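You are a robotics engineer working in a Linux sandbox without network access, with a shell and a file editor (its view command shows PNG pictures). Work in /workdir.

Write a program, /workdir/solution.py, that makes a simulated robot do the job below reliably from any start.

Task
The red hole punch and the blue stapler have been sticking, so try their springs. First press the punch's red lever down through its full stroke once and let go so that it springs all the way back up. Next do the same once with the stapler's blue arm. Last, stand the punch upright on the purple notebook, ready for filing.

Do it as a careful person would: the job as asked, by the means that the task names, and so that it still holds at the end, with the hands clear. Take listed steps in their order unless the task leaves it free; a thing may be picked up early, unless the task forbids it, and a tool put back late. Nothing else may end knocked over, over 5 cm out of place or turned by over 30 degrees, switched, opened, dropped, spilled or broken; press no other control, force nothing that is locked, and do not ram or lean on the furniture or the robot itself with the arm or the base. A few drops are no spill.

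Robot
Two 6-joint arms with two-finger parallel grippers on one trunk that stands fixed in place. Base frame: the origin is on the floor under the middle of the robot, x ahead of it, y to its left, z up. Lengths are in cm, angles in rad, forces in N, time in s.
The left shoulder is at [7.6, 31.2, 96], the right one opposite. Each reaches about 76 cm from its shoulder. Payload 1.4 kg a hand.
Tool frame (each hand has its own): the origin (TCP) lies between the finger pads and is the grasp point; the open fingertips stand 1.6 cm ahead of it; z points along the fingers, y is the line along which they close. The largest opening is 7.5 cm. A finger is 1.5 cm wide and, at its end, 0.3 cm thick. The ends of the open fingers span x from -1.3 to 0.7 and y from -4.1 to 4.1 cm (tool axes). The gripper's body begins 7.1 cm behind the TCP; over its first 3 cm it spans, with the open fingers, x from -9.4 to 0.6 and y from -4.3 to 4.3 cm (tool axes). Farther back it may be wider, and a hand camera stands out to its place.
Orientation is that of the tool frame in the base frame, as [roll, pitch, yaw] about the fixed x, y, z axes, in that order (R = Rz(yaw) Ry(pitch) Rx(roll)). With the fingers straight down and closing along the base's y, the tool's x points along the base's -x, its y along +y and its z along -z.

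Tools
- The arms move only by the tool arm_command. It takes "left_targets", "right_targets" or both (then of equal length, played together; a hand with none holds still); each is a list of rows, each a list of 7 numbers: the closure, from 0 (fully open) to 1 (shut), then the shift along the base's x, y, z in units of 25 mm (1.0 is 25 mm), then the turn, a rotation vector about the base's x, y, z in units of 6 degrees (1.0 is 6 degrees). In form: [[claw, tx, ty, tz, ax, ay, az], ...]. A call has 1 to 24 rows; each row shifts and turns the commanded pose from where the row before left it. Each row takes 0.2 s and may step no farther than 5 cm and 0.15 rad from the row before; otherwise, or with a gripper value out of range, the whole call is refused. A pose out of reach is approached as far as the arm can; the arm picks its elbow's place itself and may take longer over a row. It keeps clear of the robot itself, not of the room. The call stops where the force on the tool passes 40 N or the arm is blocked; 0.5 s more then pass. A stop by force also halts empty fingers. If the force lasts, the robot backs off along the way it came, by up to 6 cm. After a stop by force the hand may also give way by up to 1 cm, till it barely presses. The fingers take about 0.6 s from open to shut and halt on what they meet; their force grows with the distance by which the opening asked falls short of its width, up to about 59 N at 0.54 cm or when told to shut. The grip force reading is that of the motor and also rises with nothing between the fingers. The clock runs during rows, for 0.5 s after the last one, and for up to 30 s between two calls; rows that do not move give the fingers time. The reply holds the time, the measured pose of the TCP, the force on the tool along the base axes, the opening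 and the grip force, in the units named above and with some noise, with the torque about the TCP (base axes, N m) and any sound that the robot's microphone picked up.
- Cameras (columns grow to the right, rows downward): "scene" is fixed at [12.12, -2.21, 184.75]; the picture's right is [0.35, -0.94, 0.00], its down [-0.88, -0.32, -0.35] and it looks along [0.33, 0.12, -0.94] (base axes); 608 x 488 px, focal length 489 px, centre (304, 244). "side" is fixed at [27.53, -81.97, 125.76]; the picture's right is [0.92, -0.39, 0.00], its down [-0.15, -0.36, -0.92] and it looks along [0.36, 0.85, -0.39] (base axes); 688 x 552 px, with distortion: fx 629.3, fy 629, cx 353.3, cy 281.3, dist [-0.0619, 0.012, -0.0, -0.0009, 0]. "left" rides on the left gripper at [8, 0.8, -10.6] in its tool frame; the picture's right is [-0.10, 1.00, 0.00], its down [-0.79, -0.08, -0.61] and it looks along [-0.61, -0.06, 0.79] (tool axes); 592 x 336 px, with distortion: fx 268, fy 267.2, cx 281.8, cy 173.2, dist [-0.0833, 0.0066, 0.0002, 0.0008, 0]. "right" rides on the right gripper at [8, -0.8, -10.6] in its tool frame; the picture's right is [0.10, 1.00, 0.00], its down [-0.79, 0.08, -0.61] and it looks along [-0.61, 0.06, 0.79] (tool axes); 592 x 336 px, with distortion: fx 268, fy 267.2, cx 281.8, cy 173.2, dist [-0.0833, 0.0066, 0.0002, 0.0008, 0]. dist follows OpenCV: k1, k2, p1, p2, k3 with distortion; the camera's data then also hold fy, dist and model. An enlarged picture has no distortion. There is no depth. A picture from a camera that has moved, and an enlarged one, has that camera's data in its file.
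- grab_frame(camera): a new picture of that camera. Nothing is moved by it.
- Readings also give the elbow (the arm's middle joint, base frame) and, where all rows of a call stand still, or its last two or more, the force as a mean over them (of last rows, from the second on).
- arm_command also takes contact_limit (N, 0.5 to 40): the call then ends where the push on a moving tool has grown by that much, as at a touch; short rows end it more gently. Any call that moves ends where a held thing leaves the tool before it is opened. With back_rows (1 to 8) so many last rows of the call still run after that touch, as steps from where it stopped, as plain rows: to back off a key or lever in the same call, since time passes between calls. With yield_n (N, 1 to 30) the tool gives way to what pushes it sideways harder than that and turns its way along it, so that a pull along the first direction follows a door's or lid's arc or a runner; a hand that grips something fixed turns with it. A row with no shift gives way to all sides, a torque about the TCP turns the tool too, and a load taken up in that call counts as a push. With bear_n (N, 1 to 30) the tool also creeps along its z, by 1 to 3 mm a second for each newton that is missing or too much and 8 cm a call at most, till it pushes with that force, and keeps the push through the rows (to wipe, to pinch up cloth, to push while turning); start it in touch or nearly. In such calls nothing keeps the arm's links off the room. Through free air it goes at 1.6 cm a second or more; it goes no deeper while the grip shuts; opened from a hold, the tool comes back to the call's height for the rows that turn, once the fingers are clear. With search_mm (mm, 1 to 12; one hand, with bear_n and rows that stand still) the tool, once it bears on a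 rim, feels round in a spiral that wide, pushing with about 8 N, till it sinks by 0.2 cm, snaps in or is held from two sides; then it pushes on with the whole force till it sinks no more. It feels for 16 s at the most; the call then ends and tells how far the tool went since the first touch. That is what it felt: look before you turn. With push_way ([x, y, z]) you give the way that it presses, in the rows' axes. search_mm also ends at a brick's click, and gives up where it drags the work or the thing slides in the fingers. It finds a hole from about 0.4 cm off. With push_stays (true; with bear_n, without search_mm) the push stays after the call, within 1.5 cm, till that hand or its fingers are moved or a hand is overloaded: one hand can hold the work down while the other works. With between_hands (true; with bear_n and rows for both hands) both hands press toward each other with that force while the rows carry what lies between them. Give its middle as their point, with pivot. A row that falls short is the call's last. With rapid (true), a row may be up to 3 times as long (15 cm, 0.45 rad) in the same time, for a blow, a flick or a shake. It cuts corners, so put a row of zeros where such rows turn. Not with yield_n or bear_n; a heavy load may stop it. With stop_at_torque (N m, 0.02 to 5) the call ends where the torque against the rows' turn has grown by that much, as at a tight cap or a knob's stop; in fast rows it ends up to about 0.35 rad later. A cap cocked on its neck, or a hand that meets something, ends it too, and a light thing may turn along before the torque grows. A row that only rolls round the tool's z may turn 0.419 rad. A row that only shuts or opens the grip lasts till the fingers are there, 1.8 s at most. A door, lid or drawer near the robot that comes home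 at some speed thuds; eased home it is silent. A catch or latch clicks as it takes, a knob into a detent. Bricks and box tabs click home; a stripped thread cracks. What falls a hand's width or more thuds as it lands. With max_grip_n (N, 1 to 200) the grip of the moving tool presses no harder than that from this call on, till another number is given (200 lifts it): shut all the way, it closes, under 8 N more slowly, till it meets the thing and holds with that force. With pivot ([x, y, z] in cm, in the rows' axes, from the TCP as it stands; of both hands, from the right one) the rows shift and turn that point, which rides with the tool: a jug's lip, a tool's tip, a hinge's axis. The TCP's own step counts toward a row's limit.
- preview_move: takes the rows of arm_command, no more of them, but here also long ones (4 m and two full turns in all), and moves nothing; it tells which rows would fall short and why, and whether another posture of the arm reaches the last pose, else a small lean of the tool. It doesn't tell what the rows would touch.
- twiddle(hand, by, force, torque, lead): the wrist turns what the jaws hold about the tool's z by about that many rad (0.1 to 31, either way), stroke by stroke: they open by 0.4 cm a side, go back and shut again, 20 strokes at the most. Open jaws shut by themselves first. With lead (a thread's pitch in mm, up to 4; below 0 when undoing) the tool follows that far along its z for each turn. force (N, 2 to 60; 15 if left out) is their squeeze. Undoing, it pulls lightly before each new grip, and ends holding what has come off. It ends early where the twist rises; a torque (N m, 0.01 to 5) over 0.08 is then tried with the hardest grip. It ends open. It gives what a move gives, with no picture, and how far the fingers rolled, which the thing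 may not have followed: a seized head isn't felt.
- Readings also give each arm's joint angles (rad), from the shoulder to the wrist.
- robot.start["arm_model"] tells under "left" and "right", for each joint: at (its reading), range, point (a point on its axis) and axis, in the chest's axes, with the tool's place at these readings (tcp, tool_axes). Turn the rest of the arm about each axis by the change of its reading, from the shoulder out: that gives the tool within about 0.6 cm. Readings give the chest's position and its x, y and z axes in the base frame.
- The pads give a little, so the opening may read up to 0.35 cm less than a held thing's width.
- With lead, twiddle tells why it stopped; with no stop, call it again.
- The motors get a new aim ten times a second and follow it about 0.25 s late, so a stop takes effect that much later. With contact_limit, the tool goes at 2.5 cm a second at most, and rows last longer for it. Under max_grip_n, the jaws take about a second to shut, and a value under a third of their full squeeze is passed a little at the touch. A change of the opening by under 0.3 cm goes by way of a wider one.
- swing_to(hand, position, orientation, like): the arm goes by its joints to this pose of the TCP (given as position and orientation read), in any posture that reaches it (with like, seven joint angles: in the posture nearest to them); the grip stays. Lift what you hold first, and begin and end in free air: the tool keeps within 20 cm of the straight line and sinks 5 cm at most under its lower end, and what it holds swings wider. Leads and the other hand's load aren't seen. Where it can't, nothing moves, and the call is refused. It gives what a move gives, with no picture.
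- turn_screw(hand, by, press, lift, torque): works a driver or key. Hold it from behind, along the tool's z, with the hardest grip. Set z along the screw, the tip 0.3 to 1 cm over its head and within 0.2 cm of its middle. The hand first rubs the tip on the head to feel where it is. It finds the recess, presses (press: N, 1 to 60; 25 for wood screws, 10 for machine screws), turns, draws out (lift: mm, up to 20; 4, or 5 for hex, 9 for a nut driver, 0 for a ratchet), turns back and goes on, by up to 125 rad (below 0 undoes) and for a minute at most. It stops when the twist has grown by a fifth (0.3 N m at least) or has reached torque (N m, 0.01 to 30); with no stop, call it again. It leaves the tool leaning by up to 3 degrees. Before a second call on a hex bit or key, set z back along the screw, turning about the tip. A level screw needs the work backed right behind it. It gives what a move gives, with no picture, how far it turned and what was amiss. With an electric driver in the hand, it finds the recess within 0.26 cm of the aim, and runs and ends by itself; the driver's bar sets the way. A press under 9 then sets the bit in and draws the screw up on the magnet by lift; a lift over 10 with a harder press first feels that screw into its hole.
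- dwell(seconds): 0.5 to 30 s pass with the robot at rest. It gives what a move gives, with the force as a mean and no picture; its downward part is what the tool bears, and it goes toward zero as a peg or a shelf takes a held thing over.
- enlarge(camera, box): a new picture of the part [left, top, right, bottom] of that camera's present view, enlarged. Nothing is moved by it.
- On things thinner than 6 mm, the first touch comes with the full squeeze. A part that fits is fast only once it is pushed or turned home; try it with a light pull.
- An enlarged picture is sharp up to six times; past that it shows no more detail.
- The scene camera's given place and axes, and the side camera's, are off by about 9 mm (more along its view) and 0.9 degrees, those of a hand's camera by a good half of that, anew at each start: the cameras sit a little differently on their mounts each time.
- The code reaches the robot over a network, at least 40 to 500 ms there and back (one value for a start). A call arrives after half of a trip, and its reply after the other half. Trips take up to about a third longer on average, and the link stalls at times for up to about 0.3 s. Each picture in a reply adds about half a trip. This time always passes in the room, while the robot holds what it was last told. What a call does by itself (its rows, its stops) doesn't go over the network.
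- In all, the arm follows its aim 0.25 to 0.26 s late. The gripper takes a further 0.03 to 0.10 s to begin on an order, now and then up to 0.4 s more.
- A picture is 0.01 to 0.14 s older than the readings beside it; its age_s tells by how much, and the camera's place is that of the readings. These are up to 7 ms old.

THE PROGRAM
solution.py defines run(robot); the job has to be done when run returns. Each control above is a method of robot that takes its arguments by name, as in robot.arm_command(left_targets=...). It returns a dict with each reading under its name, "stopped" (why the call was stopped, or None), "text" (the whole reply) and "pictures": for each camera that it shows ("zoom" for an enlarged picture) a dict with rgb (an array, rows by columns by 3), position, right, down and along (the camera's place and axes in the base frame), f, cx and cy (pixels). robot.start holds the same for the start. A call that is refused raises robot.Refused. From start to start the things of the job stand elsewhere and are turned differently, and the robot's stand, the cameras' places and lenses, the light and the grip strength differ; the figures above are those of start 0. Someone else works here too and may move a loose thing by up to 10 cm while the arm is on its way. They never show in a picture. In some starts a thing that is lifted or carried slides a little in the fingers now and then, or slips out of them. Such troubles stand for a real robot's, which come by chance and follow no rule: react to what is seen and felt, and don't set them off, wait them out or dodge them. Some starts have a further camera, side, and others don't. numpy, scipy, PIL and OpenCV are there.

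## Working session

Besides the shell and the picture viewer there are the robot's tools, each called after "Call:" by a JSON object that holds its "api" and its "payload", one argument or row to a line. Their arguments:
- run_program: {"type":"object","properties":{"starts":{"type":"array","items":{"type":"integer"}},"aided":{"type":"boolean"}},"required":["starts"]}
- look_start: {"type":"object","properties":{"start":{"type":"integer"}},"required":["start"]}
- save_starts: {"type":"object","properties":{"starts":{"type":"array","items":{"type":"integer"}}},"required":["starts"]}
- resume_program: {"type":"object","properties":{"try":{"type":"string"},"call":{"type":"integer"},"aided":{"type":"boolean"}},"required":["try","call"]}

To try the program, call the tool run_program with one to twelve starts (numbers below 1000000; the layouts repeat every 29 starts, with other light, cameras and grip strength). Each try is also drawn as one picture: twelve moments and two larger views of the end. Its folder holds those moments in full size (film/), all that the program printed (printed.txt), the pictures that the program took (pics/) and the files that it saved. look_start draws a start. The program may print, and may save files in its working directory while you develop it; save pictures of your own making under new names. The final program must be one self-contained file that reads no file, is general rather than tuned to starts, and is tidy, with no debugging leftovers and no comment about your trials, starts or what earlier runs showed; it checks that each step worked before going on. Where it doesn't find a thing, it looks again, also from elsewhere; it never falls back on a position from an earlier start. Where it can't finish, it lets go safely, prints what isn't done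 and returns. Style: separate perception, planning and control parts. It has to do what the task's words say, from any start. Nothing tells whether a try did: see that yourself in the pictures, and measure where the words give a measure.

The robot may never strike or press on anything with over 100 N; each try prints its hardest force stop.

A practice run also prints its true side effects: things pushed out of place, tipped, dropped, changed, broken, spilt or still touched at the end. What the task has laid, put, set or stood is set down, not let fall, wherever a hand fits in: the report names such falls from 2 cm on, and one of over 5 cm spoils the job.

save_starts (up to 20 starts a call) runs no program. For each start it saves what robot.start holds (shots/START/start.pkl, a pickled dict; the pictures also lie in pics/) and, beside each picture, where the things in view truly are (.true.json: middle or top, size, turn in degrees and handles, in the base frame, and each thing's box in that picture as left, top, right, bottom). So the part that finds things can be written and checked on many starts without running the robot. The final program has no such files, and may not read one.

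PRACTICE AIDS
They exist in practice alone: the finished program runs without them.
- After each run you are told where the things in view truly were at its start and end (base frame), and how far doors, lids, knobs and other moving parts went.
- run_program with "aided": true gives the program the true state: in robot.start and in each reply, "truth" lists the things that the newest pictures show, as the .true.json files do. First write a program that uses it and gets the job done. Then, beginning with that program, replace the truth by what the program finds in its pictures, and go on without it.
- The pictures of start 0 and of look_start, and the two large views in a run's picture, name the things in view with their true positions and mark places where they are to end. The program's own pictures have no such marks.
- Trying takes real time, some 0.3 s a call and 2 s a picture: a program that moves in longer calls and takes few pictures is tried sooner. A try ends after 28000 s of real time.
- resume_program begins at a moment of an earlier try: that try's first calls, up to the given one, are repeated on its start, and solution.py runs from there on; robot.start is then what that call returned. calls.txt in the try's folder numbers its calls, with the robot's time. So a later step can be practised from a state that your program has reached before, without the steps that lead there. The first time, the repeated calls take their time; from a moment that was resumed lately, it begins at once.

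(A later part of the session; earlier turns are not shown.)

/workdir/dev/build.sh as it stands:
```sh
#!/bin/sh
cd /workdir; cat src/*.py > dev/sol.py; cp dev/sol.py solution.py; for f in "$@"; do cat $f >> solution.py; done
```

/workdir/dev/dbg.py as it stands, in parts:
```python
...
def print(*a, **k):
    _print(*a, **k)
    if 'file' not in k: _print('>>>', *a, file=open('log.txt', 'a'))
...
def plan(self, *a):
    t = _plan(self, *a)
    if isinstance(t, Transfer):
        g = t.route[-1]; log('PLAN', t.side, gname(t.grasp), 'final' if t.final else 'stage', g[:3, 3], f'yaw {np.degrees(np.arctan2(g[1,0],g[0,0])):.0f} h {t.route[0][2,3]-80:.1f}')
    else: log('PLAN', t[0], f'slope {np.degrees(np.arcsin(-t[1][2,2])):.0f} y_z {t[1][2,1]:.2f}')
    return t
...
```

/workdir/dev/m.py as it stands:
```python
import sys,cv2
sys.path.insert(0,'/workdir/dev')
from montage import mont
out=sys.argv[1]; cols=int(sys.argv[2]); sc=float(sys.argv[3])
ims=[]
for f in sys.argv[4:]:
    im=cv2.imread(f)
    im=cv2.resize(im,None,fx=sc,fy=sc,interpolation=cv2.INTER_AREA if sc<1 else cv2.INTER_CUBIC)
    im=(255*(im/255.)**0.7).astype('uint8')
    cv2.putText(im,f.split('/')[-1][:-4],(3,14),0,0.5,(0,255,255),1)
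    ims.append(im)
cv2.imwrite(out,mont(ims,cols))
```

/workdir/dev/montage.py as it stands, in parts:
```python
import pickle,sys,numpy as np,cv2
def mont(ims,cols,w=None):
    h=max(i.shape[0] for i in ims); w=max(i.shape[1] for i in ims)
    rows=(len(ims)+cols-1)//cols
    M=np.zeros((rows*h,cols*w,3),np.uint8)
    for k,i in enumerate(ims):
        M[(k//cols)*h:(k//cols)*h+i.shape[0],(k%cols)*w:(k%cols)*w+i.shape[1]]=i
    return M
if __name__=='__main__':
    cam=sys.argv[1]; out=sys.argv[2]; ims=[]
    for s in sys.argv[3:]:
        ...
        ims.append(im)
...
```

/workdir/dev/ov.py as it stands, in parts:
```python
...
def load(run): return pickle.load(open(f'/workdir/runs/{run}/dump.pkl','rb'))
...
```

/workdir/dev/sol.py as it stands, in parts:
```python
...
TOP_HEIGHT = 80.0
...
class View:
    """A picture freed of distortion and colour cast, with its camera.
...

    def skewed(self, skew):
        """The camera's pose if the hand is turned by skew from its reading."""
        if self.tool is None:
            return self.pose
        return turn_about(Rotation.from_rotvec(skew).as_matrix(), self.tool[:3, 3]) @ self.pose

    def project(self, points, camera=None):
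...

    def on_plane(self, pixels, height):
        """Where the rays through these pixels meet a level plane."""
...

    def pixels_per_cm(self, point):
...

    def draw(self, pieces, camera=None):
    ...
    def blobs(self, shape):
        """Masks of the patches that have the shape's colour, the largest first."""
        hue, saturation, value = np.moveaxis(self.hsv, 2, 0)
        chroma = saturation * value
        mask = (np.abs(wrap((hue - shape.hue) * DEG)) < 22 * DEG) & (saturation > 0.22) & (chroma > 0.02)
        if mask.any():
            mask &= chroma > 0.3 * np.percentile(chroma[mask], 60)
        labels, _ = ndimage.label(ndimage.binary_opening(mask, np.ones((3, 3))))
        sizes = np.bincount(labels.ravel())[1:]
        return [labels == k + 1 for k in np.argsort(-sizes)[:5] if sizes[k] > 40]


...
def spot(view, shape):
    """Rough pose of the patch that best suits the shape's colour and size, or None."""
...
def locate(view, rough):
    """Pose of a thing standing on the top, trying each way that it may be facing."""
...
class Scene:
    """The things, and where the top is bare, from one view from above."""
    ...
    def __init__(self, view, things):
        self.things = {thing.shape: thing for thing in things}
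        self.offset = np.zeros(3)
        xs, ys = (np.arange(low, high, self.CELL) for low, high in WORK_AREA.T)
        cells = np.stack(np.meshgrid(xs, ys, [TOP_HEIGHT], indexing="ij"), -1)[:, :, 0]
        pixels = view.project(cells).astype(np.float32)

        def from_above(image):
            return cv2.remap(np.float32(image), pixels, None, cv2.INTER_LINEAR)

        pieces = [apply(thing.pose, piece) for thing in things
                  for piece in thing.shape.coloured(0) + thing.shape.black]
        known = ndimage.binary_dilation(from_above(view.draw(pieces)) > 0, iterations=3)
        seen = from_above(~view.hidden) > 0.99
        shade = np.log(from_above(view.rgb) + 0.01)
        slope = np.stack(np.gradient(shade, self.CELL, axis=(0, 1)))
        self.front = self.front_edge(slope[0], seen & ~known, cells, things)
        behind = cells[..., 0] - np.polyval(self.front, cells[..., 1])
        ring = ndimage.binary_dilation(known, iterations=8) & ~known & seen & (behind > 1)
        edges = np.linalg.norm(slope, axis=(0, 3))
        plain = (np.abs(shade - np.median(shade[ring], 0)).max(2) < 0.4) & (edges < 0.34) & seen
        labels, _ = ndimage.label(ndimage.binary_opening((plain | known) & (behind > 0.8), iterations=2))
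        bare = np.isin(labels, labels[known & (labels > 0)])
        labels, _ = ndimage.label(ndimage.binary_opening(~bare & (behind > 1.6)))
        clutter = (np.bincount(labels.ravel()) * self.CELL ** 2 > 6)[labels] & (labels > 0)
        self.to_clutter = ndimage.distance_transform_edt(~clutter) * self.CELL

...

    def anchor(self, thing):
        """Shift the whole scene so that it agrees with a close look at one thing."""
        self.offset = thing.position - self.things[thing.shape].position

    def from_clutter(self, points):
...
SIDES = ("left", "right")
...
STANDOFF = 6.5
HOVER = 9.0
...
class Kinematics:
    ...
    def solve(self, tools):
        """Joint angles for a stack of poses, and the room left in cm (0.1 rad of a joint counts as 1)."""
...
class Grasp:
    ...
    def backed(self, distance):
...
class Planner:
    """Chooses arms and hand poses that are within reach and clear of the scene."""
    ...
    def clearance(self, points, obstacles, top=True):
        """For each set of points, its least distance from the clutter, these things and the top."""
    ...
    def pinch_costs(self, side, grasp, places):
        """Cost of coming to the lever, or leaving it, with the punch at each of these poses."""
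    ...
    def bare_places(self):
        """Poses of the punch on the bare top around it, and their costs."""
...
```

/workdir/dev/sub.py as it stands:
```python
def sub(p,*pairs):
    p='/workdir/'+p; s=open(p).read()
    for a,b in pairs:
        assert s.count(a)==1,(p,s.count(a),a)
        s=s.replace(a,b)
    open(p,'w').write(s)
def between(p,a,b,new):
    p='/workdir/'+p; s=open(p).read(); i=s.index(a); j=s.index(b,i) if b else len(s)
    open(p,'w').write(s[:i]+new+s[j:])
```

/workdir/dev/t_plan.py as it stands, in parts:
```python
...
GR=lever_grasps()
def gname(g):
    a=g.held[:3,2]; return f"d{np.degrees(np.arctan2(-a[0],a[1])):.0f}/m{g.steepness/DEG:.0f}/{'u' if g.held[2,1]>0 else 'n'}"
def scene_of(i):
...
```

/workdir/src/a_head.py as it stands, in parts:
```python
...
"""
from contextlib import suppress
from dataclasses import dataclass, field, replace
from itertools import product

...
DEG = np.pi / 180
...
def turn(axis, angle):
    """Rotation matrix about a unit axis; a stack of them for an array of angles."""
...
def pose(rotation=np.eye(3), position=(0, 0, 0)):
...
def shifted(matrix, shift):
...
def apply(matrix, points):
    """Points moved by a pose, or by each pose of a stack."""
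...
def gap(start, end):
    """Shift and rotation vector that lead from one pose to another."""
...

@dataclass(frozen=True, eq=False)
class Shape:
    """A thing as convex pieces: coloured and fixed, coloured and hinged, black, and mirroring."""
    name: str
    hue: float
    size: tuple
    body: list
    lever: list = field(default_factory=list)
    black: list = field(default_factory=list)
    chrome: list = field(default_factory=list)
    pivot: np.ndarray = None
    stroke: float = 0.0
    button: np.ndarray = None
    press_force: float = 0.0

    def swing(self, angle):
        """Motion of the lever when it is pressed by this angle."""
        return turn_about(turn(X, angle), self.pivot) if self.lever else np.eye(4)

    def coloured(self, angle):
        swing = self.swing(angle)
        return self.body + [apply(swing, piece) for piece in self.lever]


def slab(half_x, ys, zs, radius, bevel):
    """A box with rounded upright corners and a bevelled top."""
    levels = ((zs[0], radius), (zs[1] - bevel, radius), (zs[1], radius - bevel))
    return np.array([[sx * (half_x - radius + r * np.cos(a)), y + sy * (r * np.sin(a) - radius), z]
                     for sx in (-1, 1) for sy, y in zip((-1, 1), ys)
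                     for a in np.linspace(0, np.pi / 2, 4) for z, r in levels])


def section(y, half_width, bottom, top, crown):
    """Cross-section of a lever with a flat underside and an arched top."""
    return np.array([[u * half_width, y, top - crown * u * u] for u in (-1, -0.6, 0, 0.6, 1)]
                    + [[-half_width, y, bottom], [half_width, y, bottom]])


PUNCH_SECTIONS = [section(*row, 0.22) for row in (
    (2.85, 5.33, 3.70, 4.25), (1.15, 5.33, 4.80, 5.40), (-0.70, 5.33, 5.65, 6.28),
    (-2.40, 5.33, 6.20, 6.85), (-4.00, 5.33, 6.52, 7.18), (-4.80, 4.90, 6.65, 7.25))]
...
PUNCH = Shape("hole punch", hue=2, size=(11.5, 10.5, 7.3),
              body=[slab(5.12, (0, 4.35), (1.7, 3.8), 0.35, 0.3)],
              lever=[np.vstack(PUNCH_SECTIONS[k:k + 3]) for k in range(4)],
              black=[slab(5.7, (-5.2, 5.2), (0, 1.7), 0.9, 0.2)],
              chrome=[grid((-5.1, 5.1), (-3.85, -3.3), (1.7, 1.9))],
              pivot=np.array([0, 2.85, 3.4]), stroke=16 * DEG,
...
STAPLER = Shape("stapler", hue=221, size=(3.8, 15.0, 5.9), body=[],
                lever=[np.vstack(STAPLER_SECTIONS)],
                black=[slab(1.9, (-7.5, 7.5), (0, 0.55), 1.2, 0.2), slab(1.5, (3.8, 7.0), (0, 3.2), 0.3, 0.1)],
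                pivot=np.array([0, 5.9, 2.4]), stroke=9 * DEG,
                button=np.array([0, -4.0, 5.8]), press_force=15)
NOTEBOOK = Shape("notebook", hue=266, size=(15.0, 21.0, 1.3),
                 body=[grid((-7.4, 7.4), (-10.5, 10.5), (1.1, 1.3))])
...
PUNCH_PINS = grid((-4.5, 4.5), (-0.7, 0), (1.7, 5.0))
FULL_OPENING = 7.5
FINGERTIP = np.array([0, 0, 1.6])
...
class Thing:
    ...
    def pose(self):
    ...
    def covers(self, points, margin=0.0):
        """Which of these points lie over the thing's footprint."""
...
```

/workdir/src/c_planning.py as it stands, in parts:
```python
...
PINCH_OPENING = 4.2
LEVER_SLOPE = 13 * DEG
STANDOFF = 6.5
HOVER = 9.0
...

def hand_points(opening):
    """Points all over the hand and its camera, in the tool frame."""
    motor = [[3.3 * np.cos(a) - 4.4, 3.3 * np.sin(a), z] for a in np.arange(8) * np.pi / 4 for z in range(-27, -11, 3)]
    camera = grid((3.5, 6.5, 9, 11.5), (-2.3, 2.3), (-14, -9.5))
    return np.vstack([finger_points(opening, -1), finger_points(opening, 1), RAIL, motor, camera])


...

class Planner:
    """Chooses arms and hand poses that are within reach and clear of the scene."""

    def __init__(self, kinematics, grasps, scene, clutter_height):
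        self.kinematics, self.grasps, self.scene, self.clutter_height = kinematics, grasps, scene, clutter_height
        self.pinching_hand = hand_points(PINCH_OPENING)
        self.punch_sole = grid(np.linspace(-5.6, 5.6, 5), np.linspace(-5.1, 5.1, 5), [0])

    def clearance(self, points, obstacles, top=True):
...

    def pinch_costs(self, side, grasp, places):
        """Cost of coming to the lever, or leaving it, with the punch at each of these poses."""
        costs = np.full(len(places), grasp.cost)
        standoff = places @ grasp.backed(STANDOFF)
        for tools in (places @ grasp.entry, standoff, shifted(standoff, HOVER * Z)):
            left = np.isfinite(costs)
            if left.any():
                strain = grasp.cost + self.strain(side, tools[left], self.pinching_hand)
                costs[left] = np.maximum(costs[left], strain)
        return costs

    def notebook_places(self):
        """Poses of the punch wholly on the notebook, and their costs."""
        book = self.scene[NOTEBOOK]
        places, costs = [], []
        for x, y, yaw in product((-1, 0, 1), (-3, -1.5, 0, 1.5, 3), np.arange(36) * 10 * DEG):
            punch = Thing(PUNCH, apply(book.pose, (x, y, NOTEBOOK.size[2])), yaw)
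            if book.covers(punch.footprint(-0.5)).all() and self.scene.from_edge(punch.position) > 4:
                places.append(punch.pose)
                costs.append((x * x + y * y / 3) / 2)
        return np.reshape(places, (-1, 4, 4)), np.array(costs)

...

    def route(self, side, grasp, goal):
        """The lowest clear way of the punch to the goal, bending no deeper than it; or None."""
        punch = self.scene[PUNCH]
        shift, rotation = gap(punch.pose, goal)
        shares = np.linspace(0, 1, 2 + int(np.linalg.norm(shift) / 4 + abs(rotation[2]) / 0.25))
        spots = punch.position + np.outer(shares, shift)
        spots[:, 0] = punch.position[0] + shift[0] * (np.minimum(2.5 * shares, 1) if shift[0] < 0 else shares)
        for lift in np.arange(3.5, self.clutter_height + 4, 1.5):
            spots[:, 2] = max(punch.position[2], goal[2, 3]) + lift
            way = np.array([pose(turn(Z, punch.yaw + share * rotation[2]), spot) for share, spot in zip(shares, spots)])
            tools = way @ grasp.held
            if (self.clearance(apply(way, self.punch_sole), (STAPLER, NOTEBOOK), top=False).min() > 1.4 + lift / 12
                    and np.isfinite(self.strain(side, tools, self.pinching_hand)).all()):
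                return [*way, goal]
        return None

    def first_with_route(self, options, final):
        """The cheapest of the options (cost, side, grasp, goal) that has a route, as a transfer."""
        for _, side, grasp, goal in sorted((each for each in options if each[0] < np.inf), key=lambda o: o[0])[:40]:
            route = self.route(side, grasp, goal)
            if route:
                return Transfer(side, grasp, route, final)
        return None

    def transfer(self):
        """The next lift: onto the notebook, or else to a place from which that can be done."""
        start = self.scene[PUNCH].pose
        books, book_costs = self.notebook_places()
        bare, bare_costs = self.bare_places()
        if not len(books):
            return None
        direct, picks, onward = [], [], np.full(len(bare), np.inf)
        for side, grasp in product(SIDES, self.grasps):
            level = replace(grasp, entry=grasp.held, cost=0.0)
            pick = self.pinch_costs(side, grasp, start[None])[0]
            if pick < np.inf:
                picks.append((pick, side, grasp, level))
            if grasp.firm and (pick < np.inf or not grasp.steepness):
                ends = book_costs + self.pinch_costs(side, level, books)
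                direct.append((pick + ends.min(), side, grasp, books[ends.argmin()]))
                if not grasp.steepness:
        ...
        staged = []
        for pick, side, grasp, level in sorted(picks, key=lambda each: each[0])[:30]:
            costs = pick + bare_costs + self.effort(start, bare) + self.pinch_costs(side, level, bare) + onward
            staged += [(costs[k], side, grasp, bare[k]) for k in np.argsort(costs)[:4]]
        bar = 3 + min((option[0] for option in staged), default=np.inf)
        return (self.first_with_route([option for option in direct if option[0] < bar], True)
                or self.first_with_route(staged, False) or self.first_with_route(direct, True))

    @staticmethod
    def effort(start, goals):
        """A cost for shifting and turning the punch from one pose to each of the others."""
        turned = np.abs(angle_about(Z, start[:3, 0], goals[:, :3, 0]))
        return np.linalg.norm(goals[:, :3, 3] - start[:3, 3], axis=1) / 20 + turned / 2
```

View /workdir/dev/m1.png

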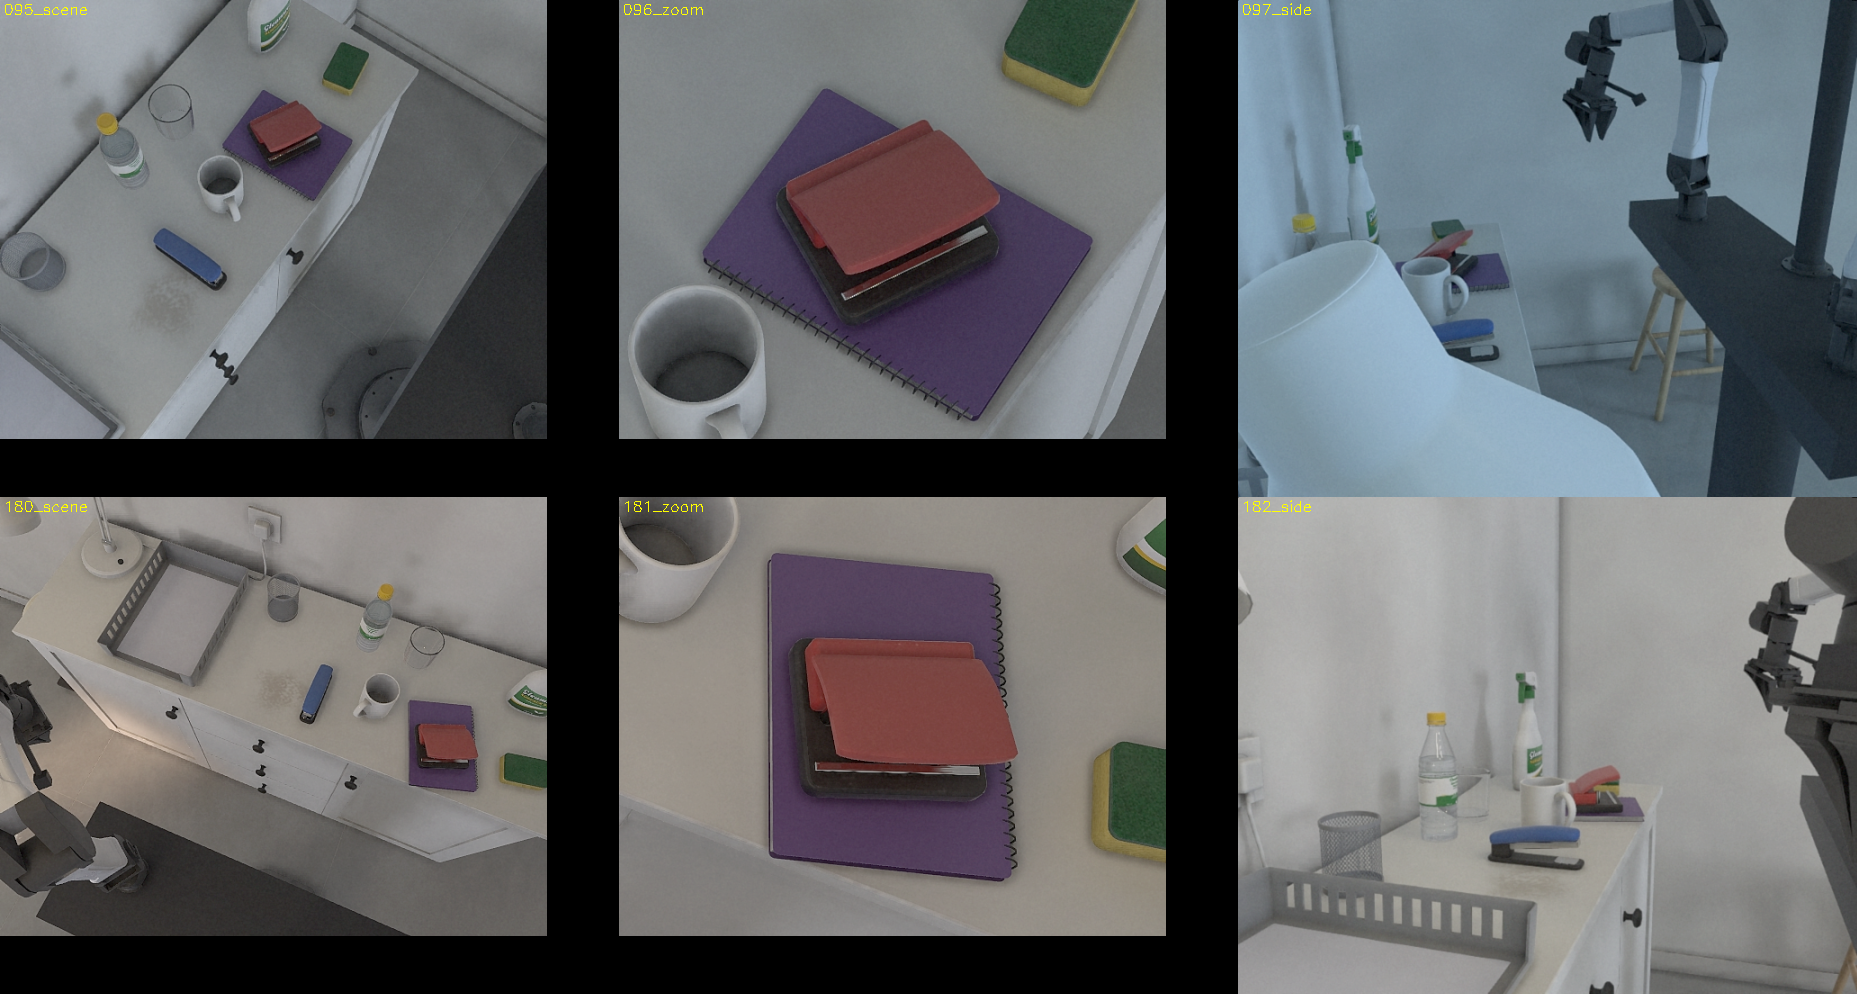

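```bash
cd /workdir && python3 - <<'E'
import sys; sys.path.insert(0,'dev')
from sub import *
sub('src/a_head.py',("from contextlib import suppress\n","from contextlib import suppress\nfrom copy import copy\n"))
sub('src/b_perception.py',
('''    def skewed(self, skew):''','''    def without(self, thing):
        """This view, with all that the thing covers counted as hidden."""
        corners = apply(thing.pose, np.vstack(thing.shape.coloured(0) + thing.shape.black))
        away = ndimage.distance_transform_edt(~self.draw([corners], self.skewed(thing.skew)))
        view = copy(self)
        view.hidden = self.hidden | (away < 2 + 0.6 * self.pixels_per_cm(thing.position))
        return view

    def skewed(self, skew):'''),
('''        labels, _ = ndimage.label(ndimage.binary_opening(mask, np.ones((3, 3))))
        sizes = np.bincount(labels.ravel())[1:]
''','''        mask = ndimage.binary_opening(mask, np.ones((3, 3)))
        labels = ndimage.label(mask | ndimage.binary_erosion(self.hidden, iterations=2))[0] * mask
        sizes = np.bincount(labels.ravel())[1:]
'''),
('''"""Masks of the patches that have the shape's colour, the largest first."""''','''"""Masks of the patches that have the shape's colour, the largest first; hidden parts join them."""'''),
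('''        self.offset = np.zeros(3)
        xs, ys''','''        self.offset = np.zeros(3)
        punch = self.things[PUNCH]
        if self.things[NOTEBOOK].covers(punch.position):
            raised = view.on_plane(view.project([punch.position]), TOP_HEIGHT + NOTEBOOK.size[2])[0]
            self.things[PUNCH] = replace(punch, position=raised)
        xs, ys'''),
('''    def anchor(self, thing):
        """Shift the whole scene so that it agrees with a close look at one thing."""
        self.offset = thing.position - self.things[thing.shape].position
''','''    def __setitem__(self, shape, thing):
        self.things[shape] = replace(thing, position=thing.position - self.offset)
'''))
E
sh dev/build.sh dev/dbg.py; head -c 1500 runs/011_start4/calls.txt; cat > dev/t_final.py <<'E'
import sys,json; sys.path.insert(0,'/workdir/dev')
from sol import *
from PIL import Image
np.set_printoptions(precision=2,suppress=True,linewidth=200)
def pic(p):
    d=json.load(open(p+'.json')); d['rgb']=np.array(Image.open(p+'.png').convert('RGB')); return d
if __name__=='__main__':
  for p in ('runs/011_start13/pics/095_scene','runs/011_start4/pics/180_scene'):
    d=pic(p); print({k:v for k,v in d.items() if k!='rgb'})
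    v=View(d); P=locate(v,spot(v,PUNCH)); w=v.without(P); N=locate(w,spot(w,NOTEBOOK)); S=locate(v,spot(v,STAPLER))
    sc=Scene(v,[P,S,N]); print(P.position,P.match,N.position,N.yaw/DEG,N.match,sc[PUNCH].position)
E
python3 dev/t_final.py
```

```text
1 1.4 s swing_to
2 3.0 s arm_command
3 4.3 s swing_to
4 4.4 s grab_frame
5 4.6 s enlarge
6 8.8 s swing_to
7 8.9 s grab_frame
8 11.0 s arm_command
9 12.2 s arm_command
10 12.2 s grab_frame
11 13.7 s arm_command
12 14.8 s arm_command
13 16.0 s arm_command
14 17.1 s arm_command
15 18.3 s arm_command
16 19.5 s arm_command
17 20.7 s arm_command
18 21.8 s arm_command
19 23.0 s arm_command
20 24.2 s arm_command
21 25.3 s arm_command
22 26.5 s arm_command
23 27.6 s arm_command
24 29.3 s arm_command
25 30.9 s swing_to
26 30.9 s grab_frame
27 31.1 s enlarge
28 34.4 s swing_to
29 34.5 s grab_frame
30 36.0 s arm_command
31 37.2 s arm_command
32 37.2 s grab_frame
33 38.7 s arm_command
34 39.9 s arm_command
35 41.0 s arm_command
36 42.2 s arm_command
37 43.4 s arm_command
38 44.5 s arm_command
39 45.7 s arm_command
40 46.9 s arm_command
41 48.0 s arm_command
42 49.2 s arm_command
43 50.4 s arm_command
44 51.6 s arm_command
45 52.7 s arm_command
46 53.9 s arm_command
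47 54.0 s grab_frame
48 56.5 s arm_command
49 56.5 s grab_frame
50 58.6 s arm_command
51 60.3 s swing_to
52 60.4 s grab_frame
53 61.7 s enlarge
54 64.8 s swing_to
55 64.8 s grab_frame
56 66.2 s arm_command
57 67.8 s arm_command
58 67.8 s grab_frame
59 69.1 s arm_command
60 70.3 s arm_command
61 71.5 s arm_command
62 72.6 s arm_command
63 73.8 s arm_command
64 75.0 s arm_command
65 76.1 s arm_command
66 77.3 s arm_command
67 78.5 s arm_command
68 78.5 s grab_frame
69 80.5 s arm_command
70 80.5 s grab_frame
71 82.4 s arm_command
{'position': [29.61, 24.94, 185.7], 'right': [-0.8165, -0.5773, 0.0], 'down': [-0.5435, 0.7687, -0.3372], 'along': [0.1946, -0.2753, -0.9415], 'f': 670.4, 'cx': 304.0, 'cy': 244.0, 'age_s': 0.066}
[ 59.67 -21.03  80.  ] 0.8913621262458472 [ 58.11 -20.07  79.97] 92.62961338975113 0.9380327113568302 [ 59.3  -20.46  81.3 ]
{'position': [11.64, 1.17, 182.52], 'right': [0.3651, -0.931, 0.0], 'down': [-0.8593, -0.3369, -0.3849], 'along': [0.3583, 0.1405, -0.923], 'f': 513.8, 'cx': 304.0, 'cy': 244.0, 'age_s': 0.086}
[ 58.19 -22.28  80.01] 0.944372574385511 [ 58.74 -22.28  79.97] 105.07282171863841 0.9406072739406073 [ 57.6  -21.98  81.3 ]
```

```bash
cd /workdir && timeout 550 python3 dev/t_plan.py 2>&1 | tail -17
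```

```text
120 d-0/m0/u d-0/m0/n d-0/m10/u d-0/m10/n d-0/m20/u d-0/m20/n d-0/m30/u d-0/m30/n d15/m0/u d15/m0/n d15/m10/u d15/m10/n d15/m20/u d15/m20/n d15/m30/u d15/m30/n d31/m0/u d31/m0/n d31/m10/u d31/m10/n d31/m20/u d31/m20/n d31/m30/u d31/m30/n d46/m0/u d46/m0/n d46/m10/u d46/m10/n d46/m20/u d46/m20/n d46/m30/u d46/m30/n d61/m0/u d61/m0/n d61/m10/u d61/m10/n d61/m20/u d61/m20/n d61/m30/u d61/m30/n d75/m0/u d75/m0/n d75/m10/u d75/m10/n d75/m20/u d75/m20/n d75/m30/u d75/m30/n d90/m0/n d90/m10/u d90/m10/n d90/m20/u d90/m20/n d90/m30/n d105/m0/n d105/m10/n d105/m20/n d105/m30/n d119/m0/n d119/m10/n d119/m20/n d119/m30/n d134/m0/n d134/m10/n
0 l70/0 l60/-21 [56.6 20.1] b-30: l d15/m20/n LOW ->[62.6 24.1] b0 h4 | l d15/m10/n LOW ->[64.6 24.1] b0 h4 | l d15/m10/n LOW ->[64.6 24.1] b0 h4 | l d15/m10/n LOW ->[64.6 24.1] b0 h4 0.6s 8.3s
1 l50/0 l60/0 [62.6 21.5] b99: r d-75/m10/n ->[52.6 21.5] b90 h4 | r d-46/m0/n ->[ 59.6 -22.1] b30 h14 0.5s 3.5s
2 l50/-40 l55/0 [66.7 22.7] b-133: NONE 1.0s 3.5s
3 l70/0 l60/0 [53.4 26.9] b-58: l d46/m10/n ->[ 56.5 -21.1] b-90 h14 0.8s 3.1s
4 l60/0 l60/0 [56.1 25.2] b99: r d-46/m10/n ->[ 57.5 -21.4] b20 h14 0.8s 1.7s
5 l60/0 l55/0 [61.5 31.5] b-63: l d61/m10/n ->[ 60.6 -16.9] b-100 h14 0.7s 2.0s
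6 l70/0 l60/0 [52.  19.6] b87: r d-31/m10/n ->[ 58.9 -23.8] b10 h14 0.8s 1.7s
7 l55/35 l50/0 [69.2 24.6] b-25: l d46/m0/n ->[59.2 18.6] b-15 h14 | r d31/m0/n ->[ 66.  -27.1] b-40 h14 0.8s 3.5s
8 l55/0 l60/0 [63.4 27.3] b28: l d-15/m0/u ->[ 54.8 -22.1] b-20 h14 0.9s 2.0s
9 l60/0 l55/0 [60.9 27. ] b31: l d-15/m0/u ->[ 59.1 -19. ] b-30 h14 1.9s 2.8s
10 l55/-35 l55/0 [66.7 17.7] b83: r d-61/m10/n ->[ 59.8 -24.6] b30 h14 0.7s 1.7s
11 l65/0 l55/0 [59.  24.9] b-19: l d-0/m0/n ->[ 62.3 -21.9] b-20 h14 0.6s 1.9s
12 l70/0 l60/0 [51.4 24.4] b-102: NONE 0.6s 1.9s
13 l70/0 l60/0 [54.3 20.7] b18: r d-0/m0/n ->[ 58.  -19.3] b-30 h14 0.6s 1.7s
14 l65/0 l60/0 [58.4 28.5] b66: l d-46/m0/u ->[ 57.8 -20.5] b10 h14 0.8s 2.0s
```

```bash
cd /workdir && python3 dev/m.py dev/m1.png 2 1.1 shots/2/pics/000_scene.png shots/12/pics/000_scene.png; cat dev/t_map.py
```

```text
import sys,pickle,json,glob,time; sys.path.insert(0,'dev')
from sol import *
from montage import mont
ims=[]
for i in range(15):
    s=pickle.load(open(f'shots/{i}/start.pkl','rb')); T={a['name']:a for a in json.load(open(f'shots/{i}/pics/000_scene.true.json'))['things']}
    v=View(s['pictures']['scene']); th=[locate(v,spot(v,sh)) for sh in THINGS]; t0=time.time(); S=Scene(v,th)
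    print(i,S.front.round(2),round(S.from_edge(th[1].position),1),end='; ')
    xs,ys=(np.arange(a,b,S.CELL) for a,b in WORK_AREA.T); c=np.stack(np.meshgrid(xs,ys,[80],indexing='ij'),-1)[:,:,0]
    im=(255*np.clip(cv2.remap(v.rgb,v.project(c).astype(np.float32),None,1),0,1)**.7)[:,:,::-1].astype(np.uint8).copy()
    m=S.to_clutter==0; im[m]=im[m]*.6+np.array([0,100,100]); im[np.abs(S.from_edge(c))<.25]=(0,255,0)
    ims.append(im[::-1,::-1][15:])
cv2.imwrite('dev/m1.png',mont(ims,4))
```

View /workdir/dev/m1.png

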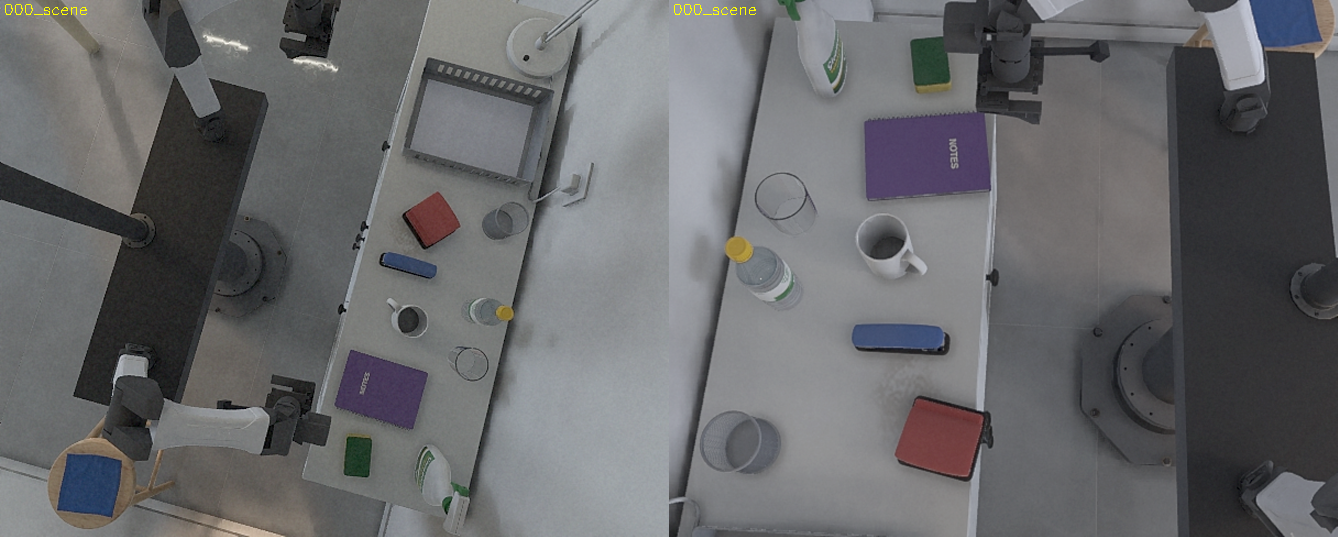

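```bash
cd /workdir && cat > dev/t_why.py <<'E'
import sys; sys.path.insert(0,'dev')
from t_plan import *
for i in map(int,sys.argv[1:]):
    K,S=scene_of(i); P=Planner(K,GR,S,10.5); st=S[PUNCH].pose
    print('start',i,S[PUNCH].position,S.front,'offset',S.offset)
    bare,bc=P.bare_places(); print(' bare',len(bare), np.unique(bare[:,:2,3].round(),axis=0).tolist()[:40])
    for sd in SIDES:
        for g in GR:
            tools=np.array([st@g.entry, st@g.backed(STANDOFF), shifted(st@g.backed(STANDOFF),HOVER*Z)])
            room=K[sd].solve(tools)[1]
            if room[0]>-0.5:
                cl=P.clearance(apply(tools,P.pinching_hand),(STAPLER,NOTEBOOK))
                c=P.pinch_costs(sd,g,st[None])[0]
                n=np.isfinite(P.pinch_costs(sd,replace(g,entry=g.held),bare)).sum() if c<np.inf else ''
                print(' ',sd[0],gname(g),'room',room,'held',K[sd].solve((st@g.held)[None])[1],'clear',cl,round(c,1),n)
E
python3 dev/t_why.py 2 12 | cut -c1-220
```

```text
start 2 [66.7 22.7 80. ] [-0.  49.7] offset [ 1.5 -2.3  0. ]
 bare 942 [[57.0, 19.0], [57.0, 21.0], [57.0, 23.0], [57.0, 25.0], [57.0, 27.0], [57.0, 29.0], [57.0, 31.0], [59.0, 19.0], [59.0, 21.0], [59.0, 23.0], [59.0, 25.0], [59.0, 27.0], [59.0, 29.0], [59.0, 31.0], [61.0, 19.0],
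  l d75/m0/u room [1.2 0.3 0.3] held [1.2] clear [0.  0.  0.4] inf 
  l d75/m0/n room [2.8 1.7 1.7] held [2.8] clear [0.  0.  0.8] inf 
  l d75/m10/n room [3.8 3.  3. ] held [2.8] clear [0.  0.  2.1] inf 
  l d75/m20/n room [2.9 3.8 2.1] held [2.8] clear [0.  0.  3.3] inf 
  l d75/m30/n room [1.9 3.1 0.9] held [2.8] clear [0.  0.  3.4] inf 
  l d90/m0/n room [5.2 3.9 4.4] held [5.2] clear [0.  0.  0.6] inf 
  l d90/m10/u room [0.8 0.3 0.3] held [2.3] clear [0.  0.  1.6] inf 
  l d90/m10/n room [6.2 5.1 5.1] held [5.2] clear [0.  0.  1.3] inf 
  l d90/m20/n room [7.3 6.3 6.3] held [5.2] clear [0.  0.  2.6] inf 
  l d90/m30/n room [7.3 7.7 7.7] held [5.2] clear [0.  0.  3.4] inf 
  l d105/m0/n room [2.7 0.8 2.9] held [2.7] clear [0.  0.  0.7] inf 
  l d105/m10/n room [5.6 4.  6.6] held [2.7] clear [0.  0.  1.2] inf 
  l d105/m20/n room [8.7 7.4 8.9] held [2.7] clear [0.  0.  2.5] inf 
  l d105/m30/n room [ 9.8 10.  10. ] held [2.7] clear [0.  0.  3.5] inf 
  l d119/m0/n room [ 0.9 -1.4  0.9] held [0.9] clear [0.  0.  0.4] inf 
  l d119/m10/n room [3.4 1.3 4.1] held [0.9] clear [0.  0.  1.7] inf 
  l d119/m20/n room [6.3 4.4 7.5] held [0.9] clear [0.  0.  2.3] inf 
  l d119/m30/n room [7.9 7.7 8.1] held [0.9] clear [0.  0.  3.4] inf 
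  l d134/m0/n room [-0.3 -2.9 -0.6] held [-0.3] clear [ 0.  -0.6  2.6] inf 
  l d134/m10/n room [ 2.1 -0.3  2.5] held [-0.3] clear [0.4 0.7 3.1] inf 
start 12 [51.4 24.4 80. ] [ 0.  46.8] offset [-0.7  0.9  0. ]
 bare 448 [[53.0, 20.0], [53.0, 22.0], [53.0, 24.0], [53.0, 26.0], [53.0, 28.0], [53.0, 30.0], [55.0, 20.0], [55.0, 22.0], [55.0, 24.0], [55.0, 26.0], [55.0, 28.0], [55.0, 30.0], [57.0, 20.0], [57.0, 22.0], [57.0, 24.0],
  l d15/m20/n room [ 0.5 -3.7 -5.3] held [-5.9] clear [0. 0. 4.] inf 
  l d15/m30/n room [ 1.9 -2.6 -4.3] held [-5.9] clear [0.3 0.  4.2] inf 
  l d31/m0/n room [ 1.6 -1.  -3.6] held [1.6] clear [0.  0.  2.7] inf 
  l d31/m10/n room [3.4 2.9 0.1] held [1.6] clear [0. 0. 4.] inf 
  l d31/m20/n room [5.1 4.5 1.5] held [1.6] clear [0.  0.  3.8] inf 
  l d31/m30/n room [6.9 5.2 2.1] held [1.6] clear [0. 0. 4.] inf 
  l d46/m0/n room [2.4 1.4 1.4] held [2.4] clear [0.  0.  3.2] inf 
  l d46/m10/n room [3.9 3.1 3.1] held [2.4] clear [0.  0.  3.9] inf 
  l d46/m20/n room [5.6 5.  5. ] held [2.4] clear [0.  0.  4.1] inf 
  l d46/m30/n room [7.4 6.8 6.8] held [2.4] clear [0. 0. 4.] inf 
  l d61/m0/n room [2.8 3.  3. ] held [2.8] clear [0.  2.8 3.4] inf 
  l d61/m10/u room [-0.4 -2.1 -2.1] held [-1.] clear [0.  4.  5.8] inf 
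  l d61/m10/n room [5.7 4.3 4.3] held [2.8] clear [0.  2.8 4.1] inf 
  l d61/m20/n room [7.2 5.9 5.9] held [2.8] clear [0.  2.8 4.5] inf 
  l d61/m30/n room [8.7 7.7 7.7] held [2.8] clear [0.  2.7 5. ] inf 
  l d75/m10/u room [-0.3 -2.2  1. ] held [-4.1] clear [3.1 4.3 7.7] inf 
  l d75/m10/n room [3.  2.7 4.2] held [-1.] clear [1.2 4.3 6.7] 4.1 0
  l d75/m20/u room [0.9 0.2 0.2] held [-4.1] clear [3.6 4.4 7.6] inf 
  l d75/m20/n room [5.7 3.9 5.3] held [-1.] clear [1.6 4.4 6.8] 4.7 0
  l d75/m30/u room [ 0.6 -0.1 -0.1] held [-4.1] clear [3.2 4.4 7.6] inf 
  l d75/m30/n room [6.5 4.7 6.5] held [-1.] clear [1.6 4.4 7. ] 6.5 0
  l d90/m10/n room [-0.1 -2.4  1.9] held [-3.7] clear [3.2 4.  8.8] inf 
  l d90/m20/u room [ 2.1 -0.3  1.6] held [-5.5] clear [3.4 4.  9.1] inf 
  l d90/m20/n room [3.9 1.8 2.9] held [-3.7] clear [3.4 4.  9.1] 5.9 0
  l d90/m30/n room [5.  2.5 4.3] held [-3.7] clear [3.1 4.1 8.8] 6.7 0
  l d105/m20/n room [ 1.9 -0.7  1.7] held [-5.7] clear [ 3.8  3.7 10.3] inf 
  l d105/m30/n room [4.1 1.5 3.2] held [-5.7] clear [ 4.1  4.  10.2] 9.1 0
  l d119/m20/n room [ 1.  -1.4  1.6] held [-6.9] clear [ 3.5  3.4 11.5] inf 
  l d119/m30/n room [4.  1.8 3.2] held [-6.9] clear [ 4.1  3.6 11.3] 9.5 0
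  r d134/m0/n room [0.3 3.4 4.5] held [0.3] clear [1.  2.9 8.7] inf 
  r d134/m10/n room [1.8 5.7 6.6] held [0.3] clear [2.2 3.  9.7] 7.6 0
```

```bash
cd /workdir && cp -r src dev/src_v1 && python3 - <<'E'
import sys; sys.path.insert(0,'dev')
from sub import *
between('src/c_planning.py','@dataclass(frozen=True, eq=False)\nclass Grasp','class Planner','''@dataclass(frozen=True, eq=False)
class Grasp:
    """A hold on the edge of the punch's lever, in the punch's frame.

    A firm one has the lever flat between the pads and lifts the punch; its entry may be steeper
    than the pose it is held in, to clear things nearby. Any other stays steep and only wedges the
    lever lightly between the fingers, to slide the punch round on the top.
    """
    entry: np.ndarray
    held: np.ndarray
    opening: float
    steepness: float
    firm: bool
    cost: float

    def backed(self, distance):
        return shifted(self.entry, -distance * self.held[:3, 2])


def lever_grasp(heading, steepness, roll):
    """The grasp that comes from this far round from the lever's front, and this much steeper than it."""
    normal = turn(X, -LEVER_SLOPE) @ Z
    along = turn(normal, heading) @ np.cross(normal, X)
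    x = np.sign(heading) * np.interp(abs(heading) / DEG, (0, 30, 45, 75), (0, 2.2, 3.3, 4.0))
    y = np.interp(abs(heading) / DEG, (0, 45, 90), (-3.5, -3.3, -3.0))
    place = np.array([x, y, 6.78 - (y + 3.5) * np.tan(LEVER_SLOPE) - 0.005 * x * x])
    flat = np.column_stack([np.cross(normal, along), normal, along])
    steep = flat @ turn(X, steepness)
    if steepness < 30 * DEG:
        return Grasp(pose(steep @ turn(Z, roll), place + 0.8 * np.sin(steepness) * Z), pose(flat @ turn(Z, roll), place),
                     PINCH_OPENING, steepness, True, (heading / DEG / 60) ** 2 + (steepness / DEG / 12) ** 1.5)
    width = WEDGE_DEPTH * np.tan(steepness) + LEVER_THICKNESS / np.cos(steepness)
    edge = place - 1.3 * along - LEVER_THICKNESS / 2 * normal
    entry = pose(steep @ turn(Z, roll), edge + steep @ (0, width / 2, WEDGE_DEPTH - FINGERTIP[2]))
    cost = 1.5 * abs(np.sin(2 * heading)) + (heading / DEG / 100) ** 4 + (steepness / DEG - 35) / 12
    return Grasp(entry, entry, min(width + 2.6, FULL_OPENING), steepness, False, cost)


def lever_grasps():
    """Grasps all round the lever's edge that keep the open hand off the punch."""
    pieces = [ConvexHull(piece).equations for piece in PUNCH.coloured(0) + PUNCH.black + [PUNCH_PINS]]
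    grasps = []
    for heading, steepness, roll in product(range(-135, 136, 15), (0, 10, 20, 35, 45, 55), (0, 180)):
        grasp = lever_grasp(heading * DEG, steepness * DEG, roll * DEG)
        if grasp.firm and abs(heading) > 60:
            continue
        swept = np.vstack([apply(grasp.backed(distance), hand_points(grasp.opening)) for distance in (0, 1, 2, 4)])
        if min((swept @ planes[:, :3].T + planes[:, 3]).max(1).min() for planes in pieces) > 0.55:
            grasps.append(grasp)
    return grasps


@dataclass(frozen=True, eq=False)
class Transfer:
    """One move of the punch: the arm, the grasp, and the punch's poses on the way."""
    side: str
    grasp: Grasp
    route: list


''')
sub('src/c_planning.py',('LEVER_SLOPE = 13 * DEG\n','WEDGE_DEPTH = 2.4\nLEVER_SLOPE, LEVER_THICKNESS = 13 * DEG, 0.9\n'),
('def hand_points(opening):','@lru_cache\ndef hand_points(opening):'),
('        self.pinching_hand = hand_points(PINCH_OPENING)\n',''))
sub('src/a_head.py',('from itertools import','from functools import lru_cache\nfrom itertools import'))
between('src/c_planning.py','    def pinch_costs','    def notebook_places','''    def grasp_costs(self, side, grasp, places):
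        """Cost of coming to the lever, or leaving it, with the punch at each of these poses."""
        costs = np.full(len(places), grasp.cost)
        standoff = places @ grasp.backed(STANDOFF)
        for tools in (places @ grasp.entry, standoff, shifted(standoff, grasp.firm * HOVER * Z + 2 * Z)):
            left = np.isfinite(costs)
            if left.any():
                strain = grasp.cost + self.strain(side, tools[left], hand_points(grasp.opening))
                costs[left] = np.maximum(costs[left], strain)
        return costs

''')
between('src/c_planning.py','    def route(','    @staticmethod\n    def effort','''    def route(self, side, grasp, goal):
        """A clear way of the punch to the goal, as low as may be, or None; only a firm grasp lifts it."""
        punch = self.scene[PUNCH]
        shift, rotation = gap(punch.pose, goal)
        shares = np.linspace(0, 1, 2 + int(np.linalg.norm(shift) / 4 + abs(rotation[2]) / 0.25))
        spots = punch.position + np.outer(shares, shift)
        if grasp.firm and shift[0] < 0:
            spots[:, 0] = punch.position[0] + shift[0] * np.minimum(2.5 * shares, 1)
        for lift in np.arange(3.5, self.clutter_height + 4, 1.5) if grasp.firm else (0,):
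            spots[:, 2] = max(punch.position[2], goal[2, 3]) + lift
            way = np.array([pose(turn(Z, punch.yaw + share * rotation[2]), spot) for share, spot in zip(shares, spots)])
            clear = self.clearance(apply(way, self.punch_sole), (STAPLER, NOTEBOOK), top=False)
            if (clear.min() > (1.4 + lift / 12 if lift else min(clear[0] - 0.3, 1.0))
                    and np.isfinite(self.strain(side, way @ grasp.held, hand_points(grasp.opening))).all()):
                return [*way, goal] if lift else list(way)
        return None

    def first_with_route(self, options):
        """The cheapest of the options (cost, side, grasp, goal) that has a route, as a transfer."""
        for _, side, grasp, goal in sorted((each for each in options if each[0] < np.inf), key=lambda o: o[0])[:80]:
            route = self.route(side, grasp, goal)
            if route:
                return Transfer(side, grasp, route)
        return None

    def best_place(self, side, grasp):
        """Cost and pose of the best place on the notebook for a punch held this way."""
        places, costs = self.notebook_places()
        costs = costs + self.grasp_costs(side, replace(grasp, entry=grasp.held, cost=0.0), places)
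        return (costs.min(), places[costs.argmin()]) if len(places) else (np.inf, None)

    def transfer(self):
        """The next move: a lift onto the notebook, or else a slide to where that can be done."""
        start = self.scene[PUNCH].pose
        bare, bare_costs = self.bare_places()
        lifts, wedges, onward = [], [], np.full(len(bare), np.inf)
        for side, grasp in product(SIDES, self.grasps):
            pick = self.grasp_costs(side, grasp, start[None])[0]
            if not grasp.firm:
                wedges.append((pick, side, grasp))
            elif pick < np.inf or grasp.steepness < 15 * DEG:
                cost, goal = self.best_place(side, grasp)
                lifts.append((pick + cost, side, grasp, goal))
                if cost < np.inf:
                    onward = np.minimum(onward, cost + self.grasp_costs(side, grasp, bare))
        ready = np.flatnonzero(onward < np.inf)
        for k in np.flatnonzero(onward == np.inf) if len(ready) else ():
            onward[k] = 12 + np.min(onward[ready] + 4 * self.effort(bare[k], bare[ready]))
        slides = []
        for pick, side, grasp in sorted(wedges, key=lambda each: each[0])[:25]:
            if pick < np.inf:
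                costs = pick + bare_costs + self.effort(start, bare) + onward
                costs += self.grasp_costs(side, replace(grasp, cost=0.0), bare)
                slides += [(costs[k], side, grasp, bare[k]) for k in np.argsort(costs)[:8]]
        bar = 3 + min((option[0] for option in slides), default=np.inf)
        return (self.first_with_route([option for option in lifts if option[0] < bar])
                or self.first_with_route(slides) or self.first_with_route(lifts))

''')
sub('src/c_planning.py',('    def notebook_places(self):','    @cached_property\n    def notebook_places(self):'),('places, costs = self.notebook_places()','places, costs = self.notebook_places'))
sub('src/a_head.py',('import lru_cache','import cached_property, lru_cache'))
s=open('dev/t_plan.py').read().replace('if t.final','if t.grasp.firm').replace("a=g.held[:3,2]; return f\"d{np.degrees(np.arctan2(-a[0],a[1])):.0f}","a=g.held[:3,0]*np.sign(g.held[2,1]); return f\"d{np.degrees(np.arctan2(-a[1],-a[0])):.0f}").replace('range(15)','(list(map(int,sys.argv[1:])) or range(1,15))')
open('dev/t_plan.py','w').write(s)
E
sh dev/build.sh dev/dbg.py; timeout 550 python3 dev/t_plan.py 2>&1 | tail -17 | cut -c1-900
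```

```text
142 d-0/m0/u d0/m0/n d-0/m10/u d0/m10/n d-0/m20/u d0/m20/n d-0/m35/u d0/m35/n d-0/m45/u d0/m45/n d-0/m55/u d0/m55/n d15/m0/u d15/m0/n d15/m10/u d15/m10/n d15/m20/u d15/m20/n d15/m35/u d15/m35/n d15/m45/u d15/m45/n d15/m55/u d15/m55/n d29/m0/u d29/m0/n d29/m10/u d29/m10/n d29/m20/u d29/m20/n d29/m35/n d29/m45/n d29/m55/n d44/m0/u d44/m0/n d44/m10/u d44/m10/n d44/m20/u d44/m20/n d44/m35/u d44/m35/n d44/m45/u d44/m45/n d44/m55/u d44/m55/n d59/m0/u d59/m0/n d59/m10/u d59/m10/n d59/m20/u d59/m20/n d59/m35/u d59/m35/n d59/m45/u d59/m45/n d59/m55/u d59/m55/n d75/m35/u d75/m35/n d75/m45/u d75/m45/n d75/m55/u d75/m55/n d90/m35/u d90/m35/n d90/m45/u d90/m45/n d90/m55/u d90/m55/n d105/m35/u d105/m35/n d105/m45/u d105/m45/n d105/m55/n d121/m35/n d121/m45/n d121/m55/n
1 l50/0 l60/0 [62.6 21.5] b99: l d-105/m35/n ->[54.6 21.5] b60 h0 | r d-29/m0/n ->[ 59.6 -22.1] b20 h14 0.7s 6.0s
2 l50/-40 l55/0 [66.7 22.7] b-133: l d90/m45/n LOW ->[58.7 20.7] b-90 h0 | l d59/m10/n ->[ 65.7 -22.9] b-90 h14 0.8s 8.4s
3 l70/0 l60/0 [53.4 26.9] b-58: l d44/m10/n ->[ 56.5 -21.1] b-90 h14 0.5s 2.8s
4 l60/0 l60/0 [56.1 25.2] b99: r d-44/m10/n ->[ 57.5 -21.4] b20 h14 0.7s 2.5s
5 l60/0 l55/0 [61.5 31.5] b-63: l d59/m10/n ->[ 60.6 -16.9] b-100 h14 0.6s 3.4s
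6 l70/0 l60/0 [52.  19.6] b87: r d-29/m10/n ->[ 58.9 -23.8] b10 h14 0.6s 1.6s
7 l55/35 l50/0 [69.2 24.6] b-25: l d15/m35/u ->[61.2 16.6] b-15 h0 | r d29/m0/n ->[ 66.  -27.1] b-40 h14 0.7s 3.9s
8 l55/0 l60/0 [63.4 27.3] b28: l d-15/m0/u ->[ 54.8 -22.1] b-20 h14 0.6s 3.1s
9 l60/0 l55/0 [60.9 27. ] b31: l d-15/m0/u ->[ 59.1 -19. ] b-30 h14 0.5s 2.5s
10 l55/-35 l55/0 [66.7 17.7] b83: r d-59/m10/n ->[ 59.8 -24.6] b30 h14 0.5s 3.4s
11 l65/0 l55/0 [59.  24.9] b-19: l d0/m0/n ->[ 62.3 -21.9] b-20 h14 0.7s 3.0s
12 l70/0 l60/0 [51.4 24.4] b-102: l d90/m35/u ->[53.4 20.4] b-75 h0 | l d44/m10/n ->[ 57.8 -22.7] b-80 h14 0.7s 5.8s
13 l70/0 l60/0 [54.3 20.7] b18: r d0/m0/n ->[ 58.  -19.3] b-30 h14 0.6s 2.8s
14 l65/0 l60/0 [58.4 28.5] b66: l d-44/m0/u ->[ 57.8 -20.5] b10 h14 0.7s 3.1s
```

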